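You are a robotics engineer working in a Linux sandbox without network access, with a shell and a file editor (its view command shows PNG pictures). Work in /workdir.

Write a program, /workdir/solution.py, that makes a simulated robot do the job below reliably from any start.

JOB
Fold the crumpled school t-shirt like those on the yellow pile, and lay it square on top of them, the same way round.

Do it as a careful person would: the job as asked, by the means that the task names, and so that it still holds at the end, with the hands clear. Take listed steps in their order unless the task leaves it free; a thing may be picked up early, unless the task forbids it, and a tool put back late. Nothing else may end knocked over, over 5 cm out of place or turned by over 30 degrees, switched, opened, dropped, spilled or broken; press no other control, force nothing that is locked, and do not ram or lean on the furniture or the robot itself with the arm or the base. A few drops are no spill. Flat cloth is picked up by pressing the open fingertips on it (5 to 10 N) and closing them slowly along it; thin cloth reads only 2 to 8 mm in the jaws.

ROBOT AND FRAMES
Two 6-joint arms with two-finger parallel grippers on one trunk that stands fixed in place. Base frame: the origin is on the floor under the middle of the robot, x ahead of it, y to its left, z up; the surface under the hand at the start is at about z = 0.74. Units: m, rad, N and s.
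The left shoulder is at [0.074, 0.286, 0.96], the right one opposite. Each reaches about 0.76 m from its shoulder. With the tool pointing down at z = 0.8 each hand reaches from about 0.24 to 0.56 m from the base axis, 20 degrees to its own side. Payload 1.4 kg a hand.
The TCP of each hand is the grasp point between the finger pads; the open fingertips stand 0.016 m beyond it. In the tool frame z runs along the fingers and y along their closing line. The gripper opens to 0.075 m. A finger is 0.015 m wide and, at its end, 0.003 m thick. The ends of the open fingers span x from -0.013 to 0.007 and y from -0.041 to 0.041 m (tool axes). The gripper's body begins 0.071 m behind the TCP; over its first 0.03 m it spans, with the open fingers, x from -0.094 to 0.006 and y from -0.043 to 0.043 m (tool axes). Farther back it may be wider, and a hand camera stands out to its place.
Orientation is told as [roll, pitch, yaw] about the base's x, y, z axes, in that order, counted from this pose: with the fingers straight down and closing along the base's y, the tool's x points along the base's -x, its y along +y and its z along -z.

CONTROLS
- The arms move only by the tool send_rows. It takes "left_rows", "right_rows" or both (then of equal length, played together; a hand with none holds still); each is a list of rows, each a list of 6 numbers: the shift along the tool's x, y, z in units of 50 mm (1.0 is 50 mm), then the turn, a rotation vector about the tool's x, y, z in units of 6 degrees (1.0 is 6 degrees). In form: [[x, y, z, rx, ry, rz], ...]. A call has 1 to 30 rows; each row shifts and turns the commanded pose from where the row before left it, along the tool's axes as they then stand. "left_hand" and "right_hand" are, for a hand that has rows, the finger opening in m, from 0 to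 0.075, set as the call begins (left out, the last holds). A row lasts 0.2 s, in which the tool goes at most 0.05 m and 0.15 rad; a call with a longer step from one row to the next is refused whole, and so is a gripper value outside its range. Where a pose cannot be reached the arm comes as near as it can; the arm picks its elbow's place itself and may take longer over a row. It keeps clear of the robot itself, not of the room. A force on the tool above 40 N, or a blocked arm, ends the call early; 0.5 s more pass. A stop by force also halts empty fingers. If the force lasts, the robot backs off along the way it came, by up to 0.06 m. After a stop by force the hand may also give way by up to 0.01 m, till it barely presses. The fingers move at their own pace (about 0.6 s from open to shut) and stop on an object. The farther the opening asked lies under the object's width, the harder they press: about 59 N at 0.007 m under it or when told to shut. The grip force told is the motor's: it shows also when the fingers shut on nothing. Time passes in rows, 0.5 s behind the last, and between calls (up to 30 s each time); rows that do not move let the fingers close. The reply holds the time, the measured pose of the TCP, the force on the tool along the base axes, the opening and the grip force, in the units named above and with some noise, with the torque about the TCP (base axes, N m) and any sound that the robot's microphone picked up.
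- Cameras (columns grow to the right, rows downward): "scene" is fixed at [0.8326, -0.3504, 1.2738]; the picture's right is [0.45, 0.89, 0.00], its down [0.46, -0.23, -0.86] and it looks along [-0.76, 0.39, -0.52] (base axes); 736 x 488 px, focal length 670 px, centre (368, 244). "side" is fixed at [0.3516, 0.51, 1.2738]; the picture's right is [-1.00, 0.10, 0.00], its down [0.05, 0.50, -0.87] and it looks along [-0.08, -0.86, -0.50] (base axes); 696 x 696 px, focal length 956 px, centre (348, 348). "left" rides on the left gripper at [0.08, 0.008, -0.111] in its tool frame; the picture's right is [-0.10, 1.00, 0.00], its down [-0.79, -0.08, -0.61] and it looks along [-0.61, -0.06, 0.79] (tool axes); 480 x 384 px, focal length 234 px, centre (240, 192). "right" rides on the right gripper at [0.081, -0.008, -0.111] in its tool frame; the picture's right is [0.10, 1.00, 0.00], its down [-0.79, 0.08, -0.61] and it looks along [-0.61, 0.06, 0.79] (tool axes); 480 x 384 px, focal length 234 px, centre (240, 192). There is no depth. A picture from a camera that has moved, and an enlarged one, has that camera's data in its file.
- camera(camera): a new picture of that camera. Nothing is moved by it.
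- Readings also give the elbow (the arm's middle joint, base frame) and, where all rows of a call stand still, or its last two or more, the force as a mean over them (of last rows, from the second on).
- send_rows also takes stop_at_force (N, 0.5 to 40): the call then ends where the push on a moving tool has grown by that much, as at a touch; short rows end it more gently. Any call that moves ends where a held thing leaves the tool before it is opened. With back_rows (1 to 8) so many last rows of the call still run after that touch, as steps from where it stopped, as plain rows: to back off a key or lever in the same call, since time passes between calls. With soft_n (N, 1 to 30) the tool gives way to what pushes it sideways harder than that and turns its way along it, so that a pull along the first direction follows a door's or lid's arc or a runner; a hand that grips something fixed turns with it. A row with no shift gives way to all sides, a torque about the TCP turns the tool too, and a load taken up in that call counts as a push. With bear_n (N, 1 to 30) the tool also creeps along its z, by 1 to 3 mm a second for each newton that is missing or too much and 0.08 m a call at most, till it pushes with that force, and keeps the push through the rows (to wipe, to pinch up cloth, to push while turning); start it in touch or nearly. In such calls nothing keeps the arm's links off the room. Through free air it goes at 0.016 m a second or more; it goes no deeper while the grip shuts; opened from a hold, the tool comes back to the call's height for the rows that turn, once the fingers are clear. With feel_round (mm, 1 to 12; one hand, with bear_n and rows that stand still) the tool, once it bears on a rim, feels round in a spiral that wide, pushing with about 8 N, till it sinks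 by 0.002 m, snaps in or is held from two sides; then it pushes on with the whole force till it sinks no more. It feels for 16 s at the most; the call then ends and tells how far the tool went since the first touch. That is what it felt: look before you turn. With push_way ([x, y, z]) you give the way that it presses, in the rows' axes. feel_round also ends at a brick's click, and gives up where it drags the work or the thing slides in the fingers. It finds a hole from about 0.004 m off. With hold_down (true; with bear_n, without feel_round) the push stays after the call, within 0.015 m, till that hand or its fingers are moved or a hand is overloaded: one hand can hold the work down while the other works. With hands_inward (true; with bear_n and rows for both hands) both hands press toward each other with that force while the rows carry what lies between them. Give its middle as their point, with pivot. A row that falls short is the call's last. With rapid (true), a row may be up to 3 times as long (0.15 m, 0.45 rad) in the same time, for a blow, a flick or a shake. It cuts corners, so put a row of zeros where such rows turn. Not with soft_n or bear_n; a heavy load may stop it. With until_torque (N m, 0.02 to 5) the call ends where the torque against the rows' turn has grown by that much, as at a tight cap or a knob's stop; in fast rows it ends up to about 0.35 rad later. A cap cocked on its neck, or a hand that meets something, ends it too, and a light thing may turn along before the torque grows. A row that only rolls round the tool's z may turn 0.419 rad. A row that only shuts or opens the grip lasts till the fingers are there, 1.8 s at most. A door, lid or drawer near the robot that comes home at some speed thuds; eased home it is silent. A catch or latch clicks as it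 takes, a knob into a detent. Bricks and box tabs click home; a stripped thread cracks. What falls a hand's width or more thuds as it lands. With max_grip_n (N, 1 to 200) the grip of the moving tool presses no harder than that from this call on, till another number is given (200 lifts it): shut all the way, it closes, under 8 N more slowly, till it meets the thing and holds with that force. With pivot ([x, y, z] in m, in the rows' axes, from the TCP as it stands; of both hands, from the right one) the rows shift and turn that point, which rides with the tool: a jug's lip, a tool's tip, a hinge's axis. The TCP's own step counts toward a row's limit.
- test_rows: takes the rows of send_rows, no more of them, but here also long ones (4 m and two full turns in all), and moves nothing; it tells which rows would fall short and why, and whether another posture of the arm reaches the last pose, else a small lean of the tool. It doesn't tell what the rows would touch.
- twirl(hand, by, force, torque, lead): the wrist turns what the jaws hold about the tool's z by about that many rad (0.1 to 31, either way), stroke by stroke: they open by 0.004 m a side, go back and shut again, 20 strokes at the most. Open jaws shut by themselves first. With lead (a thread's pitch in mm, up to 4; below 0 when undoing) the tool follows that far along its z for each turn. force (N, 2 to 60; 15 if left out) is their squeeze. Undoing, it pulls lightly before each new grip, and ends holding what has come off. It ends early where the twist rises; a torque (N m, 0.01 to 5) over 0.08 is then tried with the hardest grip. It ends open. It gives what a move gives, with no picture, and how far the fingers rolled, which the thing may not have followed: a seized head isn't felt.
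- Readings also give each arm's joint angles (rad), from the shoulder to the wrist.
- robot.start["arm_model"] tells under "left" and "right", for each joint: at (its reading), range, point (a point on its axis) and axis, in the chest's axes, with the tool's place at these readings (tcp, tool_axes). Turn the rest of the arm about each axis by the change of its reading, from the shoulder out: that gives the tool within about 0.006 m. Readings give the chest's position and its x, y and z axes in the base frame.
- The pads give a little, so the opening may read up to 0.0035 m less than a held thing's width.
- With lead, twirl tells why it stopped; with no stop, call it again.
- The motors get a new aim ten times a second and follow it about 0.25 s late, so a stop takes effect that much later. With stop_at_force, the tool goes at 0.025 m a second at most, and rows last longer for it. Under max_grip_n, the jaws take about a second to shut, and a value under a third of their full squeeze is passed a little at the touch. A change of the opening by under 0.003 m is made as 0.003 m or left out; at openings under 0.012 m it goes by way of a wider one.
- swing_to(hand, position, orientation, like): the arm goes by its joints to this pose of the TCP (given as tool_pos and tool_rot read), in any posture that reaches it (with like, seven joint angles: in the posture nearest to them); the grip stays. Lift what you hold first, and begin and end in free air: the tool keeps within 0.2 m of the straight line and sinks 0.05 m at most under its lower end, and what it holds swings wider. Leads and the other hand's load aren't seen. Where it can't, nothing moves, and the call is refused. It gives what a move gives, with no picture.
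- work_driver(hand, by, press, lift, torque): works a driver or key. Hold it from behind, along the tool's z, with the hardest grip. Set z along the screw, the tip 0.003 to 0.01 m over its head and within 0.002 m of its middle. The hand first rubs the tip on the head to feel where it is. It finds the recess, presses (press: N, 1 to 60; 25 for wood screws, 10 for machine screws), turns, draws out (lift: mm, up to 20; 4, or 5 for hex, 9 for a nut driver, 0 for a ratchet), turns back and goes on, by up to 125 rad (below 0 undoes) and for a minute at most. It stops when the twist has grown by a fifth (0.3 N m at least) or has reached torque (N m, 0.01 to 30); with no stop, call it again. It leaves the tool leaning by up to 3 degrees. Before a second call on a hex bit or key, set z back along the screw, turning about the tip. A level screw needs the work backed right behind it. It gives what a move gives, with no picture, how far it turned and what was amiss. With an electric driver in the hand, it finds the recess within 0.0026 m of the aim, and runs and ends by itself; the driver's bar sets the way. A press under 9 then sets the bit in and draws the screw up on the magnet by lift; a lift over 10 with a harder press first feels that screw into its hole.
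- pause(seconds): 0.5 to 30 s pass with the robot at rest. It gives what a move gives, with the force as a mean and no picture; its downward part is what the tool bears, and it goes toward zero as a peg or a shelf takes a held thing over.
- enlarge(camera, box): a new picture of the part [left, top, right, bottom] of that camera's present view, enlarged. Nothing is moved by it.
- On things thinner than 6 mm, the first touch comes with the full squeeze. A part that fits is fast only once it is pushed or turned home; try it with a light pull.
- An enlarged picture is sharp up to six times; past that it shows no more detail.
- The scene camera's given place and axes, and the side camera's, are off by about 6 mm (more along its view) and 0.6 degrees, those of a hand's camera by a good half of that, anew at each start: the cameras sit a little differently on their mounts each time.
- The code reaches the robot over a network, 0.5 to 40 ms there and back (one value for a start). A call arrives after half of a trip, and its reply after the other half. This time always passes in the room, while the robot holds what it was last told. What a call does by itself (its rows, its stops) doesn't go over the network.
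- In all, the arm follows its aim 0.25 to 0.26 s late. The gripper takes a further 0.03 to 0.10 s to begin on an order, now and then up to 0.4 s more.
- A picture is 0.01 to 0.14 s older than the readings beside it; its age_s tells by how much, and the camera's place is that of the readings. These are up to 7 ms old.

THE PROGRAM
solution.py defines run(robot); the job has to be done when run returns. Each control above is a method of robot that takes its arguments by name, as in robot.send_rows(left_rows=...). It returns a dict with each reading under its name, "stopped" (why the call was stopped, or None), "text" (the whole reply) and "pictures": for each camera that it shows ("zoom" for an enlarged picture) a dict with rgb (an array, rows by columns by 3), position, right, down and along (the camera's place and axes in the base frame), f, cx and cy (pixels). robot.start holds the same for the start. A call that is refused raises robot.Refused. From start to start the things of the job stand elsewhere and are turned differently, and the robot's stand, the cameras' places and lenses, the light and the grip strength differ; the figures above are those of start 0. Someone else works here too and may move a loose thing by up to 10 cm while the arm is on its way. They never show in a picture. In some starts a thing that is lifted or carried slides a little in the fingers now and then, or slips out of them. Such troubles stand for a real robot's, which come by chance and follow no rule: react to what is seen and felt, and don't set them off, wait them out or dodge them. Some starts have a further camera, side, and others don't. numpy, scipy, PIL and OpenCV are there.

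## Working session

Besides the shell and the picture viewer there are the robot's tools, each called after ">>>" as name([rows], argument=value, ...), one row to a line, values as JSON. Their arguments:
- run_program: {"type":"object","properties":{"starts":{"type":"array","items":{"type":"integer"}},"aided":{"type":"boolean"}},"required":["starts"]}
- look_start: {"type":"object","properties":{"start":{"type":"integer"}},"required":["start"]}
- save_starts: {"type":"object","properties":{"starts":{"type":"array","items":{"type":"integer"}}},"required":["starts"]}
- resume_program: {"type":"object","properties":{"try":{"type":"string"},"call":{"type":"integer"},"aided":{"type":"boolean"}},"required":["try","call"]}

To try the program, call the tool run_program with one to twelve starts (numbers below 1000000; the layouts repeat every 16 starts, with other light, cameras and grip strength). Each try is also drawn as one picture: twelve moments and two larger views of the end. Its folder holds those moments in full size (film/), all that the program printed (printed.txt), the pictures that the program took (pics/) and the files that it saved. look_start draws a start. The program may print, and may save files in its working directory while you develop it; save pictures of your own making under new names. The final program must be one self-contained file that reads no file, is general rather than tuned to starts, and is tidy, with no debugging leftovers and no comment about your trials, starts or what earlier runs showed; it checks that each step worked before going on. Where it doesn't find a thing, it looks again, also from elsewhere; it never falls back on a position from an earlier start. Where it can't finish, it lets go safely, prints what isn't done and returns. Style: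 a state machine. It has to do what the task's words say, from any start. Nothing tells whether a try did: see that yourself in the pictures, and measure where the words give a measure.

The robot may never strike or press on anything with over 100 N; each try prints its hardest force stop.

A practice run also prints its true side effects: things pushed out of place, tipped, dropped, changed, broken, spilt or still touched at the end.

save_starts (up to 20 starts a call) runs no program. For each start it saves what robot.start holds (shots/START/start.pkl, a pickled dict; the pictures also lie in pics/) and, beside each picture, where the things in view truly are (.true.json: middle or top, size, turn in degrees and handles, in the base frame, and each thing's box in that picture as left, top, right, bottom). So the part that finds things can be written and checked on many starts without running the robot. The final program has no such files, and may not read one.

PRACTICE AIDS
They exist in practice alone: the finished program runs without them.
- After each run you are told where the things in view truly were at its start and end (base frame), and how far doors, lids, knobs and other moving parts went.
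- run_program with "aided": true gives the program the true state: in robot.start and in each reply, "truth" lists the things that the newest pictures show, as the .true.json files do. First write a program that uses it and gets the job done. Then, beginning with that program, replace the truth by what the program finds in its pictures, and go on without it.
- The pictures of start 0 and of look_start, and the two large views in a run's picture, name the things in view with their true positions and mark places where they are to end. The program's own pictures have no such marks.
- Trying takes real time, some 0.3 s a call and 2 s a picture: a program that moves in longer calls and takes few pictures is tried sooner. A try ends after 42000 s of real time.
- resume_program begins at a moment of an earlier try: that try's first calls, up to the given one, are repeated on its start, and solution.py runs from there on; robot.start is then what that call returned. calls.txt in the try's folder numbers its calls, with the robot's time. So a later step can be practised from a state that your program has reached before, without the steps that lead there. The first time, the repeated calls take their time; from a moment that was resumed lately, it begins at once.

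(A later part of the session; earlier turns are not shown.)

```bash
cd /workdir; cat dev/src/25_scene* dev/src/40_shirt*
```

```text
# ---------------------------------------------------------------- the table and the pile

# The gap between the pile and the folded shirt that waits to be drawn onto it.
BERTH_GAP = 0.032


def find_table(views, agreed):
    """Cells of the table's top, and those among them on which nothing but cloth lies."""
    votes = weight = 0
    for view in views:
        quality = view.quality(ROOM)
        votes = votes + quality * view.flat(view.cloth | view.pale & (view.light > 0.6), ROOM)
        weight = weight + quality
    labels, count = ndimage.label(grown(grown(votes > 0.55 * weight + 0.01, -4), 4))
    hits = np.bincount(ROOM.sample(labels, agreed, 0).astype(int), minlength=count + 2)
    bare = labels == 1 + np.argmax(hits[1:])
    table = ROOM.fill(cv2.convexHull(ROOM.outline(bare).astype(np.float32))[:, 0])
    return table, bare


def find_room(table, bare, cloth):
    """The free part of the table, bare or under the shirt, within reach and clear of other things; and those things."""
    free = bare | grown(cloth, 17) & table
    things = grown(grown(table & ~free & (shelf_distance(ROOM.xy) > 0.06), -10), 10)
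    near = np.min([np.linalg.norm(ROOM.xy - shoulder_axis(hand)[:2], axis=-1) for hand in SIDE], 0) < 0.77
    return grown(grown(free, 5), -5) & near & ~grown(things, 22), things


def depth_in(mask, grid):
    """How far each cell lies inside a mask; below zero outside it."""
    return grid.cell * (ndimage.distance_transform_edt(mask) - ndimage.distance_transform_edt(~mask))


class Frame:
    """A place and a direction on the table; its coordinates run along that way and to the left of it."""

    def __init__(self, origin, way):
        self.origin, self.way = np.array(origin, float), unit(way)

    @property
    def axes(self):
        return np.array([self.way, across(self.way)])

    def place(self, local):
        return self.origin + np.asarray(local) @ self.axes

    def above(self, local):
        """Points in the air from two coordinates and a height over the table."""
        local = np.asarray(local, float)
        return at(self.place(local[..., :2]), TABLE + local[..., 2])

    def routes(self, plan):
        return {hand: self.above(points) for hand, points in plan.items()}

    def local(self, xy):
        return (np.asarray(xy)[..., :2] - self.origin) @ self.axes.T

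    def moved(self, shift, angle=0.0):
        """A copy that is shifted along its own axes and turned."""
        other = copy.copy(self)
        other.origin, other.way = self.place(shift), heading(bearing(self.way) + angle)
        return other

    def angle_to(self, other):
        return wrap(bearing(other.way) - bearing(self.way))


def box(along, sideways):
    """The corners of a rectangle between two limits each way."""
    return np.array([(along[i], sideways[j]) for i, j in ((0, 0), (0, 1), (1, 1), (1, 0))], float)


def beaded(corners, step=0.01):
    """Evenly spaced points along a chain of corners."""
    corners = np.asarray(corners, float)
    lengths = np.r_[0, np.cumsum(np.linalg.norm(np.diff(corners, axis=0), axis=1))]
    return np.stack([np.interp(np.arange(0, lengths[-1], step), lengths, column) for column in corners.T], -1)


def spread_over(grid, mask, count=90):
    """About so many table points, evenly spread over a mask."""
    step = max(1, int(np.sqrt(mask.sum() / count)))
    return at(grid.xy[::step, ::step][mask[::step, ::step]], TABLE)


def points_in(polygon, margin=0.03):
    return spread_over(ROOM, grown(ROOM.fill(polygon), margin / ROOM.cell))


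def find_sites(room, footprint, effort, angles):
    """For each angle, the frame in which a footprint lies on the free table at the least effort; (cost, frame), best first.

    The effort is told by a function; it is given one that turns the hands' local points into places in many frames.
    """
    origins = ROOM.xy[::5, ::5][(room[::5, ::5] > 0) & (ROOM.xy[::5, ::5, 0] < 0.75)]
    footprint, sites = beaded(np.r_[footprint, footprint[:1]], 0.05), []
    footprint = np.r_[footprint, (footprint[::3] + footprint.mean(0)) / 2]
    for angle in angles:
        frame = Frame((0, 0), heading(angle))
        margins = ROOM.sample(room, origins[:, None] + frame.place(footprint), 0)
        costs = (8 * np.maximum(0.008 - margins, 0) + 0.03 * np.maximum(0.04 - margins, 0)).sum(1)
        costs += effort(lambda plan: {hand: at(origins, 0.0)[:, None] + route for hand, route in frame.routes(plan).items()})
        sites.append((costs.min(), Frame(origins[costs.argmin()], frame.way)))
    return sorted(sites, key=cheapest)


def cheapest(option):
    return option[0]


def uncrossed(plan):
    """The angles of a frame in which the left hand ends its route to the left of the right one."""
    return np.radians(np.arange(10, 171, 10)) - bearing(plan['left'][-1] - plan['right'][-1])


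def abreast(profile, span):
    """Routes for both hands side by side, from a list of (way travelled, height); the left hand is at half the span."""
    return {hand: np.insert(np.array(profile, float), 1, side * span / 2, 1) for hand, side in SIDE.items()}


def find_badge(views, near, within=0.08):
    """Where the lines of sight to the badge meet near a point, or None if no view shows it whole."""
    grid, weight = around(near, within + 0.03), 0.04
    normal, pull, count = weight * np.outer(UP, UP), weight * near[2] * UP, 0
    for view in views:
        labels = ndimage.label(grown(grown(view.flat(view.badge, grid, near[2]) > 0.5, -3), 3))[0]
        spots = [labels == label for label in np.unique(labels)[1:]]
        spots = [(np.linalg.norm(grid.xy[spot].mean(0) - near[:2]), spot) for spot in spots if spot.sum() * grid.cell ** 2 > 0.0005]
        miss, spot = min(spots, key=cheapest, default=(np.inf, None))
        if miss < within and view.quality(grid, near[2])[grown(spot, 2)].min() > 0.15:
            way = unit(at(grid.xy[spot].mean(0), near[2]) - view.lens.position)
            sideways = np.eye(3) - np.outer(way, way)
            normal, pull, count = normal + sideways, pull + sideways @ view.lens.position, count + 1
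    return np.linalg.solve(normal, pull) if count else None


class Packet(Frame):
    """Folded cloth seen from above: the rectangle round its middle, with the way along its length to the collar."""

    def __init__(self, grid, mask, badge, top):
        cells, outline = grid.xy[mask], grid.outline(mask)
        chords = (np.roll(outline, 30, 0) - outline) @ (1, 1j)
        ways = heading(np.angle((chords ** 4 / (np.abs(chords) ** 3 + 1e-12)).sum()) / 4 + np.array([0, np.pi / 2]))
        low, high = np.percentile(cells @ ways.T, [2, 98], axis=0)
        super().__init__((low + high) / 2 @ ways, ways[np.argmax(high - low)])
        self.width, self.length = np.sort(high - low) / 0.96
        self.top = top
        self.fullness = len(cells) * grid.cell ** 2 / (self.length * self.width)
        self.overhang = (np.abs(self.local(outline)) - (self.length / 2, self.width / 2)).max()
        self.badge = None
        if badge is not None:
            self.way *= 1 if (self.local(badge)[0] < 0) == (self.length < 0.32) else -1
            self.badge = self.local(badge)

    def corners(self, margin=0.0):
        return self.place(box(*np.outer([self.length / 2 + margin, self.width / 2 + margin], [-1, 1])))

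    def block(self, bottom=TABLE, margin=0.0):
        return np.r_[at(self.corners(margin), bottom), at(self.corners(margin), self.top + margin)]


def find_stack(views, near):
    """The stack with a badge on top near a point, measured without its sides; None if there is no such thing."""
    badge = find_badge(views, near, 0.14)
    if badge is None:
        return None
    grid = around(badge, 0.26)
    chart = Map(views, grid, badge[2] - 0.004)
    chart.cloth &= Map(views, grid, TABLE + 0.008).cloth
    for blob in chart.blobs():
        if grid.sample(blob, badge[None])[0] > 0.5:
            return Packet(grid, blob, badge, badge[2])
    return None


def cloth_patches(views, table):
    chart = Map(views, ROOM, TABLE + 0.02)
    chart.cloth &= table
    return chart.blobs(0.015)


def find_pile(views, table):
    """The fullest rectangle with a badge on top among the patches of cloth."""
    stacks = [find_stack(views, at(ROOM.xy[blob].mean(0), TABLE + 0.04)) for blob in cloth_patches(views, table)]
    return max((stack for stack in stacks if stack and stack.fullness > 0.9), key=lambda stack: stack.fullness, default=None)


def locate_on_pile(views, pile, packet, badge):
    """The pile and the packet on it, moved to cover the cloth in the views with the badge at its place; and the share they miss."""
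    packet = copy.copy(packet)
    packet.origin, packet.way, packet.top = badge[:2], pile.way, pile.top + 0.01
    zones = [view.clear & view.cover([pile.block(TABLE, 0.12)]) for view in views]
    area = sum((view.clear & view.cover([pile.block()])).sum() for view in views)

    def both(change):
        return pile.moved(change[:2], 7 * change[2]), packet.moved(change[3:5], 7 * change[5]).moved(-packet.badge)

    def missed(below, above):
        return sum(((view.cover([below.block(), above.block(pile.top)]) != view.cloth) & zone).sum()
                   for view, zone in zip(views, zones)) / area

    def misfit(change):
        return missed(*both(change)) + 1.2 * np.abs(change[:3]).sum() + change[3:] ** 2 @ (500, 500, 5)

    change = np.zeros(6)
    for step in np.repeat([0.02, 0.01, 0.005, 0.0025], 4):
        change = min(change + step * np.r_[np.zeros((1, 6)), np.eye(6), -np.eye(6)], key=misfit)
    return *both(change), missed(*both(change))


def beyond(shift, angle):
    """A shift and a turn, each made longer by the slack that soft cloth takes up before it follows."""
    return shift + unit(shift) * min(np.linalg.norm(shift), 0.008), angle + np.clip(angle, -0.08, 0.08)


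def find_berth(pile, packet):
    """Where the packet is to wait with its fold towards the pile: beyond its collar, or off a corner if that is out of reach."""
    base = shoulder_axis(nearer_hand(pile.origin))[:2]
    fold, side = pile.moved((pile.length / 2 + BERTH_GAP, 0)), np.sign(pile.local(base)[1])
    if np.linalg.norm(fold.origin - base) > 0.68:
        fold = pile.moved((pile.length / 2 + 0.011, side * (pile.width / 2 + 0.04)), side * np.pi / 4)
    return fold.moved((packet.length / 2, 0))


def way_round(pile, packet, berth):
    """Frames that take the packet round the pile to its berth."""
    shares, start, end = np.linspace(0, 1, 13), pile.local(packet.origin), pile.local(berth.origin)
    shift, angle = beyond(end - start, packet.angle_to(berth))
    line, askew = start + shares[:, None] * shift, angle * np.minimum(1.4 * shares, 1) - packet.angle_to(berth)
    keep_out = np.array([(pile.length + packet.length) / 2 + BERTH_GAP, pile.width + 0.07])
    keep_out = keep_out * (np.abs(end) / keep_out).max() + np.outer(np.minimum(0.07 * np.abs(askew), 0.035), (1, 0))
    line[1:] /= np.minimum((np.abs(line) / keep_out).max(1), 1)[1:, None]
    return [pile.moved(*step) for step in zip(line, pile.angle_to(berth) + askew)]

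# ---------------------------------------------------------------- the shirt


class Cloth:
    """The shirt as it lies: its cells, its outline, and how pointed each place of the outline is."""

    def __init__(self, chart, mask):
        self.chart, self.grid, self.mask = chart, chart.grid, mask
        self.outline = self.grid.outline(mask)
        self.centre = self.grid.xy[mask].mean(0)
        self.area = mask.sum() * self.grid.cell ** 2
        kernel = disc(0.035 / self.grid.cell).astype(np.float32)
        layers = cv2.filter2D(at(self.grid.xy, 1.0) * mask[..., None], -1, kernel / kernel.sum())
        sums = layers[tuple(np.round(self.grid.index(self.outline)).astype(int).T)]
        self.bluntness = sums[:, 2]
        self.inward = unit(sums[:, :2] / sums[:, 2:] - self.outline)
        smooth = ndimage.gaussian_filter1d(self.bluntness, 2, mode='wrap')
        self.corners = np.flatnonzero((smooth < 0.4) & (smooth == ndimage.minimum_filter1d(smooth, 31, mode='wrap')))

    def badge(self, height):
        """Where the badge shows on the cloth, which is about so thick; None if it does not."""
        spots = grown(grown(self.chart.badge & self.mask, -4), 4)
        if not spots.any():
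            return None
        rough = at(np.median(self.grid.xy[spots], 0), TABLE + height)
        exact = find_badge(self.chart.views, rough)
        return rough if exact is None else exact

    def grip_at(self, index, depth=0.018):
        """The spot just inside a place of the outline, and the way inwards from there."""
        return self.outline[index] + depth * self.inward[index], self.inward[index]

    def tip_towards(self, way, near=None, within=0.09):
        """The place of the outline that lies farthest along a way, among those near a point."""
        score = self.outline @ unit(way) - 0.03 * self.bluntness
        if near is not None:
            score -= 3 * np.maximum(np.linalg.norm(self.outline - near, axis=1) - within, 0)
        return np.argmax(score)

    def edge(self, first, last):
        """The shorter stretch of the outline from one of its places to another."""
        steps = int(wrap(last - first, len(self.outline)))
        return self.outline.take(first + np.sign(steps) * np.arange(abs(steps) + 1), 0, mode='wrap')

    def notch(self, first, last):
        """The depth of the hollow in the outline within a sleeve's length of one place, on the way to another."""
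        edge = self.edge(first, last).astype(np.float32)
        hull = cv2.convexHull(np.r_[edge, [self.centre]].astype(np.float32))
        return max(cv2.pointPolygonTest(hull, point.tolist(), True) for point in edge[np.linalg.norm(edge - edge[0], axis=1) < 0.15])

    def held_corners(self, ends):
        """The places of the outline at which the shirt was let go, near two points."""
        back = unit(ends.mean(0) - self.centre)
        return [self.tip_towards(unit(end - other) + 0.5 * back, end, 0.05) for end, other in (ends, ends[::-1])]

    def find_hem(self, held):
        """The frame of the hem, if it shows as a straight edge between two corners, one of them neither held nor a cuff."""
        def free(corner):
            plain = all(self.notch(corner, corner + step) < 0.04 for step in (-110, 110))
            return plain and all(np.linalg.norm(self.outline[corner] - self.outline[other]) > 0.07 for other in held)

        options = [(0.03, None)]
        for pair in itertools.combinations(self.corners, 2):
            edge = self.edge(*pair)
            half, frame = np.linalg.norm(edge[-1] - edge[0]) / 2, Frame((edge[0] + edge[-1]) / 2, across(edge[-1] - edge[0]))
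            if 0.12 < half < 0.168 and any(self.bluntness[corner] < 0.33 and free(corner) for corner in pair):
                frame.way *= np.sign(frame.local(self.centre)[0])
                along, sideways = frame.local(edge).T
                behind = self.grid.sample(self.mask, frame.place(beaded([(0.07, -half), (0.07, half)]))).mean()
                bend = np.ptp(along[np.abs(sideways) < half - 0.025])
                options.append((bend + 0.4 * abs(half - HEM[1]) + 0.03 * (1 - behind), frame))
        return min(options, key=cheapest)[1]

    def likely_sleeves(self, held):
        """A corner that hung low and the held one that is its mate: a sleeve has its armpit on the side away from the other."""
        line, options = Frame(self.outline[held[0]], across(np.subtract(*self.outline[held]))), []
        for corner, (end, other) in itertools.product(self.corners, (held, held[::-1])):
            apart, beside = np.linalg.norm(self.outline[[end, other]] - self.outline[corner], axis=1)
            if min(apart, beside) > 0.1:
                score = min(self.notch(corner, other), 0.04) - self.notch(corner, end) - 0.2 * self.bluntness[corner]
                options.append((-score - 0.2 * apart - 0.1 * abs(line.local(self.outline[corner])[0]), (corner, end)))
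        return min(options, key=cheapest, default=(0, None))[1]


# The flat shirt: how far each corner lies from the hem and from the middle line.
HEM, ARMPIT, CUFF, SLEEVE, SHOULDER, COLLAR, NECK = HALF_SHIRT = np.array(
    [(0, 0.155), (0.255, 0.157), (0.248, 0.203), (0.332, 0.246), (0.382, 0.14), (0.425, 0.05), (0.413, 0)])
SHIRT = np.r_[HALF_SHIRT, HALF_SHIRT[-2::-1] * [1, -1]]
# Its outline with the sleeves curled in a little: flat, with the collar flopped over, and with its right side beneath.
FLAT, BODY, HALF_FOLDED = (np.clip(beaded(np.r_[SHIRT, SHIRT[:1]]), (0, right), (top, 0.23))
                           for top, right in ((1, -0.23), (0.35, -0.23), (1, -0.09)))
# The points of that outline that keep their places: the hem, the sides, the shoulders and the collar.
RIM = FLAT[(FLAT[:, 0] < 0.21) | (FLAT[:, 0] > 0.38)]
LOWER = RIM[:, 0] < 0.3


def match(cloth, pattern):
    """How much a pattern and the cloth can have in common, up to one, and the frame in which they do."""
    grid, patch = around(cloth.centre, 0.5, 0.008), around((0, 0), 0.32, 0.008)
    mask, options = cloth.grid.sample(cloth.mask, grid.xy), []
    for angle in np.radians(np.arange(0, 360, 5)):
        frame = Frame(-0.2 * heading(angle), heading(angle))
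        inside = blur(patch.fill(frame.place(pattern)), 1) > 0.68
        common = cv2.matchTemplate(mask, inside.astype(np.float32), cv2.TM_CCORR)
        corner = grid.place(np.unravel_index(common.argmax(), common.shape))
        options.append((common.max() / (inside.sum() + mask.sum() - common.max()), Frame(corner - patch.low + frame.origin, frame.way)))
    return max(options, key=cheapest)


def settle(frame, cloth, points):
    """The frame adjusted so that points of the pattern lie on the cloth's outline, and how far each stays outside."""
    depth = -depth_in(cloth.mask, cloth.grid)

    def moved(change):
        return Frame(frame.origin + change[:2], heading(bearing(frame.way) + change[2] / 0.2))

    def misses(change):
        return cloth.grid.sample(depth, moved(change[:3] * 0.01).place(points))

    found = np.zeros(3)
    for scale in (0.03, 0.015):
        found = optimize.least_squares(misses, found, lambda x: optimize.approx_fprime(x, misses, 0.2),
                                       loss='cauchy', f_scale=scale).x
    return moved(found * 0.01), misses(found)
```

```bash
cd /workdir; cat dev/src/20_sight*; cat dev/build.py dev/ed.py dev/exp2.py dev/dryall.sh dev/replay.py
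```

```text
# ---------------------------------------------------------------- pictures and maps

# The open gripper in the left hand's picture, in focal lengths from the centre; mirrored for the right.
GRIPPER_OUTLINE = (np.array([(172, 154), (188, 164), (190, 294), (228, 292), (230, 266), (294, 262), (285, 152),
                             (301, 144), (440, 272), (424, 320), (396, 420), (98, 420), (102, 342), (50, 284)])
                   - [240, 192]) / 233.6


def disc(radius):
    size = 2 * int(round(radius)) + 1
    return cv2.getStructuringElement(cv2.MORPH_ELLIPSE, (size, size))


def grown(mask, radius):
    """The mask widened by so many cells, or narrowed for a radius below zero."""
    change = cv2.dilate if radius > 0 else cv2.erode
    return change(mask.astype(np.uint8), disc(abs(radius))) > 0


def blur(image, sigma):
    return cv2.GaussianBlur(image.astype(np.float32), (0, 0), sigma)


class Grid:
    """Square cells over a part of the table; rows run along x and columns along y."""

    def __init__(self, low, high, cell):
        self.low, self.cell = np.array(low, float), cell
        self.shape = tuple(np.ceil((np.array(high) - self.low) / cell).astype(int))
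        self.xy = self.place(np.moveaxis(np.indices(self.shape), 0, -1))

    def place(self, index):
        return self.low + np.asarray(index) * self.cell

    def index(self, xy):
        return (np.asarray(xy)[..., :2] - self.low) / self.cell

    def sample(self, layer, xy, order=1):
        return ndimage.map_coordinates(layer.astype(np.float32), np.moveaxis(self.index(xy), -1, 0), order=order)

    def fill(self, polygon):
        mask = np.zeros(self.shape, np.uint8)
        cv2.fillPoly(mask, [np.round(self.index(polygon)[:, ::-1] * 16).astype(np.int32)], 1, shift=4)
        return mask > 0

    def outline(self, mask):
        contours = cv2.findContours(mask.astype(np.uint8), cv2.RETR_EXTERNAL, cv2.CHAIN_APPROX_NONE)[0]
        return self.place(max(contours, key=cv2.contourArea)[:, 0, ::-1])


ROOM = Grid((0.0, -1.0), (1.05, 1.0), 0.003)


def around(centre, reach, cell=0.002):
    return Grid(np.asarray(centre)[:2] - reach, np.asarray(centre)[:2] + reach, cell)


class Lens:
    """Where a hand's camera stood for a picture: as it was given, and corrected by an offset."""

    def __init__(self, arm, picture):
        self.hand, self.read = arm.hand, arm.read
        self.f, self.centre = picture['f'], np.array([picture['cx'], picture['cy']]) - 0.5
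        self.given = np.array(picture['position']), np.array([picture[k] for k in ('right', 'down', 'along')])
        self.basis = error_basis(arm.hand, *arm.read)
        self.correct(self.basis @ arm.errors)

    def correct(self, offset):
        self.offset = offset
        R = turn(offset[3:])
        self.pivot = self.read[0] + offset[:3]
        self.position, self.axes = self.pivot + R @ (self.given[0] - self.read[0]), self.given[1] @ R.T

    def project(self, points):
        local = (points - self.position) @ self.axes.T
        depth = np.maximum(local[..., 2:], 1e-3)
        return self.centre + self.f * local[..., :2] / depth

    def ground(self, pixels):
        """Where pixels meet the table, and how that changes with the offset."""
        rays = at((pixels - self.centre) / self.f, 1.0) @ self.axes
        points = self.position + rays * (TABLE - self.position[2]) / rays[:, 2:]
        slide = np.concatenate([np.broadcast_to(np.eye(2), (len(rays), 2, 2)), -(rays[:, :2] / rays[:, 2:])[..., None]], 2)
        swing = np.swapaxes(np.cross(np.eye(3), (points - self.pivot)[:, None]), 1, 2)
        return points[:, :2], np.concatenate([slide, slide @ swing], 2)


class View:
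    """A hand camera's picture, with the pixels that show cloth and those that the robot hides."""

    def __init__(self, hand, picture, arms):
        self.lens, self.rgb = Lens(arms[hand], picture), np.asarray(picture['rgb'])
        self.clear = ~self._own_parts(arms[OTHER[hand]])

    def flat(self, layer, grid, z=TABLE):
        pixels = self.lens.project(at(grid.xy, z)).astype(np.float32)
        return cv2.remap(layer.astype(np.float32), pixels, None, cv2.INTER_LINEAR)

    def quality(self, grid, z=TABLE):
        """For each cell, the squared sine of the angle under which it is seen; zero where it is not."""
        rays = at(grid.xy, z) - self.lens.position
        return rays[..., 2] ** 2 / dot(rays, rays) * (self.flat(self.clear, grid, z) > 0.99)

    def cover(self, solids):
        """The pixels that convex solids cover, each given by points."""
        lens, mask = self.lens, np.zeros(self.rgb.shape[:2], np.uint8)
        for points in solids:
            points = points[(points - lens.position) @ lens.axes[2] > 0.03]
            if len(points) > 2:
                cv2.fillConvexPoly(mask, cv2.convexHull((16 * lens.project(points)).astype(np.int32)), 1, shift=4)
        return mask > 0

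    def _own_parts(self, other):
        ring = at(heading(np.linspace(0, 2 * np.pi, 12, endpoint=False)), 0.0)
        shell = np.r_[ring, np.roll(ring, 1, 1), np.roll(ring, 2, 1)] * (BALLS[:, 4, None, None] + 0.016)
        spheres = balls(other.hand, inverse(other.hand, *other.read)[0])[:, None] + shell
        solids = [spheres[GRIPPER].reshape(-1, 3), *spheres[GRIPPER.stop:]]
        solids.append(np.stack(np.meshgrid(*np.linspace(*SHELF, 12).T), -1).reshape(-1, 3))
        hidden = self.cover(solids).astype(np.uint8)
        outline = self.lens.centre + self.lens.f * GRIPPER_OUTLINE * [SIDE[self.lens.hand], 1]
        cv2.fillPoly(hidden, [outline.astype(np.int32)], 1)
        hidden[[0, -1]] = hidden[:, [0, -1]] = 1
        return hidden > 0

    def classify(self, white):
        self.colour = (blur(self.rgb, 0.7) + 2) / white
        red, green, blue = np.moveaxis(self.colour, -1, 0)
        self.light = self.colour.mean(-1)
        self.pale = self.colour.min(-1) > 0.72 * self.colour.max(-1)
        self.cloth = (blue < 0.72 * green) & (green > 0.68 * red) & (self.light > 0.06)
        self.badge = (green > 1.1 * red) & (blue < 0.85 * green) & (self.light > 0.15)
        self.cloth |= self.badge


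def table_white(views):
    """The table's colour as one camera shows it: that of the brightest pale pixels in its views."""
    pixels = np.concatenate([view.rgb[view.clear][::7] for view in views]) + 2.0
    pixels = pixels[pixels.min(1) > 0.55 * pixels.max(1)]
    light = pixels.mean(1)
    return np.median(pixels[light > 0.8 * np.percentile(light, 98)], 0).astype(np.float32)


class Grain:
    """The faint mottling of the bare table that a view shows, seen from above."""

    def __init__(self, view):
        self.lens, self.lens_then = view.lens, copy.copy(view.lens)
        bare = view.clear & ~grown(view.cloth, 5)
        bare &= grown(grown(view.pale & (view.light > 0.58), 3), -7)
        self.seen = seen = view.flat(bare, ROOM) > 0.99
        level = view.flat(np.log(view.rgb.mean(-1) + 3), ROOM) * seen
        wide = blur(seen, 6) + 1e-6
        fine = (blur(level, 1.2) / (blur(seen, 1.2) + 1e-6) - blur(level, 6) / wide) * seen
        self.pattern = np.clip(4000 * (fine - blur(fine, 6) / wide) * seen, -120, 120).astype(np.int8)

    def pixels(self, cells):
        return self.lens_then.project(at(ROOM.place(cells), TABLE))

    def link(self, other, half=14, reach=24):
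        """Pixels of both views that show the same patches of the table, or None."""
        size, edge, pairs = (2 * half, 2 * half), half + reach, []
        usable = (cv2.blur(self.seen * 1.0, size) > 0.8) & (cv2.blur(other.seen * 1.0, size) > 0.5)
        usable[:edge] = usable[-edge:] = usable[:, :edge] = usable[:, -edge:] = False
        one, two = self.pattern.astype(np.float32), other.pattern.astype(np.float32)
        for i, j in np.argwhere(usable[::half, ::half]) * half:
            patch = one[i - half:i + half, j - half:j + half]
            if (np.abs(patch) == 120).mean() > 0.03:
                continue
            score = cv2.matchTemplate(two[i - edge:i + edge, j - edge:j + edge], patch, cv2.TM_CCORR_NORMED)
            _, best, _, (u, v) = cv2.minMaxLoc(score)
            if best > 0.55 and 0 < min(u, v) and max(u, v) < 2 * reach:
                before, after = score[[v - 1, v], [u, u - 1]], score[[v + 1, v], [u, u + 1]]
                shift = np.array([v, u]) - reach + 0.5 * (before - after) / (before + after - 2 * best - 1e-9)
                pairs.append([i, j, i + shift[0], j + shift[1]])
        if len(pairs) < 4:
            return None
        here, there = np.reshape(pairs, (-1, 2, 2)).swapaxes(0, 1).copy() - 0.5
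        model, agreed = cv2.estimateAffinePartial2D(here, there, ransacReprojThreshold=2.5)
        if model is None or agreed.sum() < 4:
            return None
        return self, other, self.pixels(here[agreed[:, 0] > 0]), other.pixels(there[agreed[:, 0] > 0])


class Bundle:
    """Fits both arms' errors so that their cameras agree on the table; it keeps its first views and the latest."""

    def __init__(self, arms, views):
        self.arms, self.kept = arms, len(views)
        for _ in range(2):
            self.grains, self.links = [], []
            self.add(views, len(views), 8)

    def add(self, views, partners=5, steps=5):
        for new in map(Grain, views):
            nearest = sorted(self.grains, key=lambda old: -(old.seen & new.seen).sum())[:partners]
            self.links += filter(None, map(new.link, nearest))
            self.grains.append(new)
        self.grains[self.kept:-14] = []
        self.links = [link for link in self.links if link[0] in self.grains and link[1] in self.grains]
        self._fit(steps)

    def _fit(self, steps):
        count, lenses = len(ERROR_SPREAD), [grain.lens for grain in self.grains]
        rows = {grain: np.arange(6 * k, 6 * k + 6) for k, grain in enumerate(self.grains)}
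        basis = np.concatenate([np.kron([lens.hand == hand for hand in SIDE], lens.basis) for lens in lenses])
        spread, play = np.tile(ERROR_SPREAD, 2) ** 2, np.tile([0.0008] * 3 + [0.0035] * 3, (len(lenses), 1)) ** 2
        offsets, strays = np.concatenate([lens.offset for lens in lenses]), np.ones((len(lenses), 1))
        for step in range(steps):
            prior = np.linalg.inv(basis * spread @ basis.T + np.diag((play * strays).ravel()))
            normal, pull, agreed = prior.copy(), prior @ offsets, [np.zeros((0, 2))]
            for one, two, here, there in self.links:
                (a, slope_a), (b, slope_b) = one.lens.ground(here), two.lens.ground(there)
                miss = np.linalg.norm(a - b, axis=1)
                weight = 1 / (1 + (miss / max(0.002, 0.02 * 0.5 ** step)) ** 2) / 0.003 ** 2
                slope, both = np.concatenate([slope_a, -slope_b], 2), np.r_[rows[one], rows[two]]
                normal[np.ix_(both, both)] += np.einsum('nia,nib->ab', slope * weight[:, None, None], slope)
                pull[both] += np.einsum('n,nia,ni->a', weight, slope, a - b)
                agreed.append(a[miss < 0.003] if np.median(miss) < 0.003 else a[:0])
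            offsets = offsets - np.linalg.solve(normal, pull)
            errors = spread * (basis.T @ prior @ offsets)
            strays = np.maximum(((offsets - basis @ errors).reshape(-1, 6) ** 2 / play).mean(1, keepdims=True) / 2, 1)
            for lens, offset in zip(lenses, offsets.reshape(-1, 6)):
                lens.correct(offset)
        self.arms['left'].errors, self.arms['right'].errors = errors[:count], errors[count:]
        self.agreed = np.concatenate(agreed)


class Map:
    """What several views show at one height, seen from above: cloth is what all of them take for cloth."""

    def __init__(self, views, grid, z=TABLE + 0.004):
        self.grid, self.views = grid, views
        self.seen = np.zeros(grid.shape, bool)
        bare, best = np.zeros(grid.shape, bool), np.zeros(grid.shape)
        self.colour, self.badge = np.zeros(grid.shape + (3,), np.float32), np.zeros(grid.shape, bool)
        for view in views:
            quality = view.quality(grid, z)
            seen = quality > 0.06
            self.seen |= seen
            bare |= seen & (view.flat(view.cloth, grid, z) < 0.5)
            better = seen & (quality > best)
            best[better] = quality[better]
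            self.colour[better] = view.flat(view.colour, grid, z)[better]
            self.badge |= seen & (view.flat(view.badge, grid, z) > 0.5)
        self.cloth = grown(grown(self.seen & ~bare, -1), 1)
        self.badge &= self.cloth

    def blobs(self, least=0.006):
        labels, count = ndimage.label(grown(self.cloth, 1))
        masks = [ndimage.binary_fill_holes(self.cloth & (labels == k + 1)) for k in range(count)
                 if (labels == k + 1).sum() * self.grid.cell ** 2 > least]
        return sorted(masks, key=np.sum, reverse=True)
#!/usr/bin/env python3
"""build.py [final] [exp.py]: concatenates src into solution.py"""
import sys,glob,re
src=''.join(open(f).read().rstrip('\n')+'\n\n' for f in sorted(glob.glob('/workdir/dev/src/*.py'))).rstrip('\n')+'\n'
if 'final' in sys.argv:
    src=''.join(l for l in src.splitlines(True) if not l.rstrip().endswith('# DEV'))
else:
    src+="\nimport sys; sys.path.insert(0,'/workdir/dev')\nimport devhooks; devhooks.install(globals())\n"
    for a in sys.argv[1:]: src+=open(a).read()
open('/workdir/solution.py','w').write(src)
compile(src,'solution.py','exec')
def sub(name,*pairs):
    p=[f for f in __import__('glob').glob('/workdir/dev/src/*.py') if name in f.split('/')[-1]][0] if '/' not in name else name
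    s=open(p).read()
    for a,b in zip(pairs[::2],pairs[1::2]):
        if isinstance(a,tuple):
            i=s.index(a[0]); j=s.index(a[1],i) if a[1] else len(s); s=s[:i]+b+s[j:]
        else:
            assert s.count(a)==1,(s.count(a),a); s=s.replace(a,b)
    open(p,'w').write(s)
def run(robot): devhooks.drive(globals(),robot,setbacks=5,minutes=155,limit=150)
#!/bin/bash
export OMP_NUM_THREADS=1 OPENBLAS_NUM_THREADS=1
echo $@ | tr ' ' '\n' | xargs -P2 -I{} sh -c 'python /workdir/dev/fake.py {} > /tmp/fake_{}.out 2>&1'
for s in $@; do echo "== $s: $(grep -c BAD /tmp/fake_$s.out) bad, $(grep -c ARMS /tmp/fake_$s.out) arms; $(tail -2 /tmp/fake_$s.out | tr '\n' ' ')"; grep -E 'SETBACK|PATH|Error' /tmp/fake_start$s/log.txt | grep -v "'scene'" | sed 's/survey take_tip start_afresh trail trail spread take_corners spread//' | cut -c1-250; done
"""replay.py state.z ... : runs one state kinematically, printing bad rows"""
import sys,os; A=[os.path.abspath(a) for a in sys.argv[1:]]; sys.path.insert(0,'/workdir/dev'); os.makedirs('/tmp/rp',exist_ok=True); os.chdir('/tmp/rp')
ns={'__name__':'solution'}; exec(compile(open('/workdir/solution.py').read(),'solution.py','exec'),ns); globals().update({k:v for k,v in ns.items() if k!='__name__'})
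import devhooks,time,traceback
class Stop(Exception): pass
class Kin:
    class Refused(Exception): pass
    def __init__(s,job): s.job=job; s.pose={h:job.hands[h].aim for h in SIDE}; s.w={h:job.hands[h].width for h in SIDE}; s.start={}; s.t=0
    def send_rows(s,**k):
        track={h:[inverse(h,*s.pose[h])] for h in SIDE}
        for h in SIDE:
            if h+'_hand' in k: s.w[h]=max(k[h+'_hand'],0.003)
            if h+'_rows' in k: track[h]=[]
            for row in np.array(k.get(h+'_rows',[])):
                p,R=s.pose[h]; s.pose[h]=p+R@row[:3]*.05,R@turn(row[3:]*np.radians(6)); track[h].append(inverse(h,*s.pose[h]))
        q={h:np.array([t[0] for t in track[h]]) for h in SIDE}
        print('  n',max(map(len,q.values())),'gap',gap_between(*(balls(h,q[h]) for h in SIDE)).min().round(3),*[f"{h[0]} in {min(t[1] for t in track[h]):.2f} own {own_gap(h,q[h],s.job.hands[h].relief).min():.3f} {s.pose[h][0].round(2)}" for h in SIDE if h+'_rows' in k])
        r={'time':0,'stopped':None,'text':''}
        for h,(p,R) in s.pose.items(): r.update({h+'_tool_pos':p.tolist(),h+'_tool_rot':Rotation.from_matrix(R@DOWN).as_euler('xyz').tolist(),h+'_width':s.w[h],h+'_force':[0,0,9]})
        return r
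    def camera(s,**k): raise Stop
Job.keep=lambda *a,**k:None; devhooks.log=lambda *a: print('   ',*a) if not str(a[0]).startswith('   ') else None
for f in A:
    job,name,n,truth=devhooks.load(ns,f); print(f.split('runs/')[-1]); t=time.time()
    for h in SIDE:
        if not hasattr(job.hands[h],'relief'): job.hands[h].relief=np.full(ROOM.shape,TABLE)
    job.hands.robot=devhooks.Link(Kin(job)); state=getattr(job,name)
    try:
        for k in range(int(os.environ.get('N',2))): state=state(); print('  ->',state.__name__)
    except Stop: pass
    except Setback as e: print('  SETBACK',e)
    print('  cpu',round(time.time()-t,1))
```

```bash
cd /workdir; ls runs/030_start48 | head -80; grep -vE '^\s+(send|cam|call)' runs/030_start48/log.txt | cut -c1-260 | grep -vE '^   ' | head -70
```

```text
calls.txt
film
film.png
log.txt
m0027_survey.pkl
m0027_survey.png
m0030_stock.pkl
m0030_stock.png
m0038_trail.pkl
m0038_trail.png
m0047_trail.pkl
m0047_trail.png
m0061_stock.pkl
m0061_stock.png
m0076_stock.pkl
m0076_stock.png
m0090_stock.pkl
m0090_stock.png
m0102_stock.pkl
m0102_stock.png
m0117_stock.pkl
m0117_stock.png
m0130_stock.pkl
m0130_stock.png
m0144_stock.pkl
m0144_stock.png
pics
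printed.txt
solution.py
state_0030_take_stock.key
state_0030_take_stock.z
state_0030_take_tip.key
state_0030_take_tip.z
state_0034_start_afresh.key
state_0034_start_afresh.z
state_0034_trail.key
state_0034_trail.z
state_0043_trail.key
state_0043_trail.z
state_0051_try_span.key
state_0051_try_span.z
state_0055_lay_down.key
state_0055_lay_down.z
state_0061_take_corners.key
state_0061_take_corners.z
state_0061_take_stock.key
state_0061_take_stock.z
state_0066_spread.key
state_0066_spread.z
state_0070_lay_down.key
state_0070_lay_down.z
state_0076_take_hem.key
state_0076_take_hem.z
state_0076_take_stock.key
state_0076_take_stock.z
state_0080_lay_flat.key
state_0080_lay_flat.z
state_0090_take_hem.key
state_0090_take_hem.z
state_0090_take_stock.key
state_0090_take_stock.z
state_0095_lay_flat.key
state_0095_lay_flat.z
state_0102_take_hem.key
state_0102_take_hem.z
state_0102_take_stock.key
state_0102_take_stock.z
state_0107_lay_flat.key
state_0107_lay_flat.z
state_0117_take_corners.key
state_0117_take_corners.z
state_0117_take_stock.key
state_0117_take_stock.z
state_0121_spread.key
state_0121_spread.z
state_0124_lay_down.key
state_0124_lay_down.z
state_0130_take_corners.key
state_0130_take_corners.z
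state_0130_take_stock.key
[0 0s 0] STATE survey
[27 28s 140] pile [ 0.352 -0.464] [1.   0.03] 0.7745995987125598 0.20964442027318442 0.17795326238299405 [-0.032  0.002] 0.9971343503864862
[27 28s 140] flat site 0.32
[27 28s 142] survey truth [[0.405, 0.003, 0.741], [0.405, 0.061, 0.742], [0.392, 0.022, 0.763], [0.475, 0.002, 0.741]] [0.464, 0.065, 0.743] 0.21 0.818 {0.77: [0.355, -0.465, -89.0], 0.75: [0.365, -0.461, -91.0]}
[30 34s 165] STATE take_stock
[30 34s 165] stock 0.216 0.251 [ 0.175 -0.177] [0.643 0.766] False
[30 34s 165] stock truth [[0.405, 0.003, 0.741], [0.405, 0.061, 0.742], [0.392, 0.022, 0.763], [0.475, 0.002, 0.741]] [0.464, 0.065, 0.743] 0.21 0.818 {0.77: [0.355, -0.465, -89.0], 0.75: [0.365, -0.461, -91.0]}
[30 34s 165] STATE take_tip
[34 43s 578] STATE start_afresh
[34 43s 578] STATE trail
[38 55s 1636] trail right [ 0.435 -0.055] [ 0.5   -0.866] tip [ 0.05 -0.03]
[38 55s 1636] trail truth [[0.591, -0.252, 0.879], [0.577, -0.305, 0.908], [0.559, -0.317, 0.944], [0.447, -0.087, 0.747]] [0.595, -0.21, 0.745] 0.24 0.963 {0.77: [0.355, -0.465, -89.0], 0.75: [0.365, -0.461, -91.0]}
[43 64s 2055] STATE trail
[47 76s 2466] trail right [ 0.435 -0.055] [ 0.5   -0.866] tip [-0.037 -0.05 ]
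[47 76s 2466] trail truth [[0.486, -0.098, 0.761], [0.407, -0.05, 0.741], [0.453, -0.021, 0.744], [0.584, -0.273, 0.934]] [0.567, -0.211, 0.773] 0.3 0.954 {0.77: [0.355, -0.465, -89.0], 0.75: [0.365, -0.461, -91.0]}
[51 82s 2724] STATE try_span
[55 88s 3149] taut 0.437
[55 88s 3149] STATE lay_down
[55 88s 3149] spread 0.437 [ 0.45  -0.115] [0.985 0.174]
[61 100s 3870] STATE take_stock
[61 100s 3870] stock 0.489 0.548 [ 0.773 -0.244] [-0.766  0.643] False
[61 100s 3870] stock truth [[0.467, -0.09, 0.756], [0.618, 0.108, 0.743], [0.461, 0.036, 0.743], [0.717, -0.309, 0.75]] [0.535, -0.213, 0.742] 0.45 0.782 {0.77: [0.355, -0.465, -89.0], 0.75: [0.365, -0.461, -91.0]}
[61 100s 3870] STATE take_corners
[66 108s 4077] STATE spread
[70 115s 4548] taut 0.473
[70 115s 4548] STATE lay_down
[70 115s 4548] spread 0.473 [ 0.45  -0.115] [0.985 0.174]
[76 126s 4966] STATE take_stock
[76 126s 4966] stock 0.602 0.691 [ 0.363 -0.174] [0.966 0.259] False
[76 126s 4966] stock truth [[0.575, -0.263, 0.742], [0.429, 0.011, 0.741], [0.614, 0.144, 0.754], [0.684, -0.306, 0.746]] [0.594, -0.109, 0.746] 0.57 0.777 {0.77: [0.355, -0.465, -89.0], 0.75: [0.365, -0.461, -91.0]}
[76 126s 4967] STATE take_hem
[76 126s 4967] pair -2.61 1 span 0.2880046537320762
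[80 135s 5175] STATE lay_flat
[80 135s 5175] lay site [0.27 0.05] [ 0.94  -0.342]
[90 155s 5906] STATE take_stock
[90 155s 5907] stock 0.793 0.839 [0.209 0.07 ] [ 0.94  -0.342] False
[90 155s 5907] stock truth [[0.267, -0.103, 0.742], [0.353, 0.183, 0.742], [0.533, 0.114, 0.741], [0.432, -0.203, 0.741]] [0.591, -0.09, 0.742] 0.76 0.773 {0.77: [0.355, -0.465, -89.0], 0.75: [0.365, -0.461, -91.0]}
[90 155s 5907] STATE take_hem
[90 155s 5907] pair -2.62 1 span 0.29381751045127164
[95 163s 6201] STATE lay_flat
[95 163s 6201] lay site [0.27 0.05] [ 0.94  -0.342]
[102 179s 7179] STATE take_stock
[102 179s 7180] stock 0.771 0.841 [0.202 0.056] [ 0.94  -0.342] False
[102 179s 7180] stock truth [[0.266, -0.116, 0.742], [0.347, 0.16, 0.742], [0.53, 0.102, 0.741], [0.444, -0.166, 0.742]] [0.576, -0.104, 0.742] 0.74 0.774 {0.77: [0.355, -0.465, -89.0], 0.75: [0.365, -0.461, -91.0]}
[102 179s 7180] STATE take_hem
[102 179s 7180] pair -2.62 1 span 0.29451852735789325
[107 187s 7339] STATE lay_flat
[107 187s 7339] lay site [0.27 0.05] [ 0.94  -0.342]
[117 205s 7793] STATE take_stock
[117 205s 7794] stock 0.744 0.807 [0.188 0.082] [ 0.906 -0.423] False
[117 205s 7794] stock truth [[0.272, -0.115, 0.742], [0.344, 0.159, 0.741], [0.526, 0.118, 0.741], [0.444, -0.164, 0.741]] [0.564, -0.097, 0.742] 0.73 0.775 {0.77: [0.355, -0.465, -89.0], 0.75: [0.365, -0.461, -91.0]}
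[117 205s 7794] STATE take_corners
[121 215s 7955] STATE spread
[124 221s 8224] taut 0.337
[124 221s 8224] STATE lay_down
[124 221s 8225] spread 0.337 [0.435 0.02 ] [ 0.985 -0.174]
[130 234s 8577] STATE take_stock
[130 234s 8578] stock 0.703 0.72 [0.603 0.238] [-0.259 -0.966] False
[130 234s 8578] stock truth [[0.652, 0.147, 0.751], [0.447, 0.224, 0.75], [0.38, -0.099, 0.743], [0.536, -0.008, 0.749]] [0.64, -0.156, 0.742] 0.66 0.79 {0.77: [0.355, -0.465, -89.0], 0.75: [0.365, -0.461, -91.0]}
[130 234s 8578] STATE take_corners
[134 244s 8709] STATE spread
[136 250s 8951] taut 0.209
[136 250s 8951] STATE lay_flat
[136 250s 8952] lay site [0.3  0.17] [ 0.766 -0.643]
[144 268s 9438] STATE take_stock
[144 268s 9438] stock 0.507 0.56 [ 0.606 -0.105] [-0.766  0.643] False
[144 268s 9438] stock truth [[0.586, -0.112, 0.742], [0.621, 0.051, 0.742], [0.3, 0.175, 0.745], [0.472, -0.094, 0.768]] [0.286, 0.054, 0.742] 0.48 0.792 {0.77: [0.355, -0.465, -89.0], 0.75: [0.365, -0.461, -91.0]}
[144 268s 9438] END take_corners the shirt is not folded
PATH survey take_tip start_afresh trail trail try_span lay_down take_corners spread lay_down take_hem lay_flat take_hem lay_flat take_hem lay_flat take_corners spread lay_down take_corners spread lay_flat
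```

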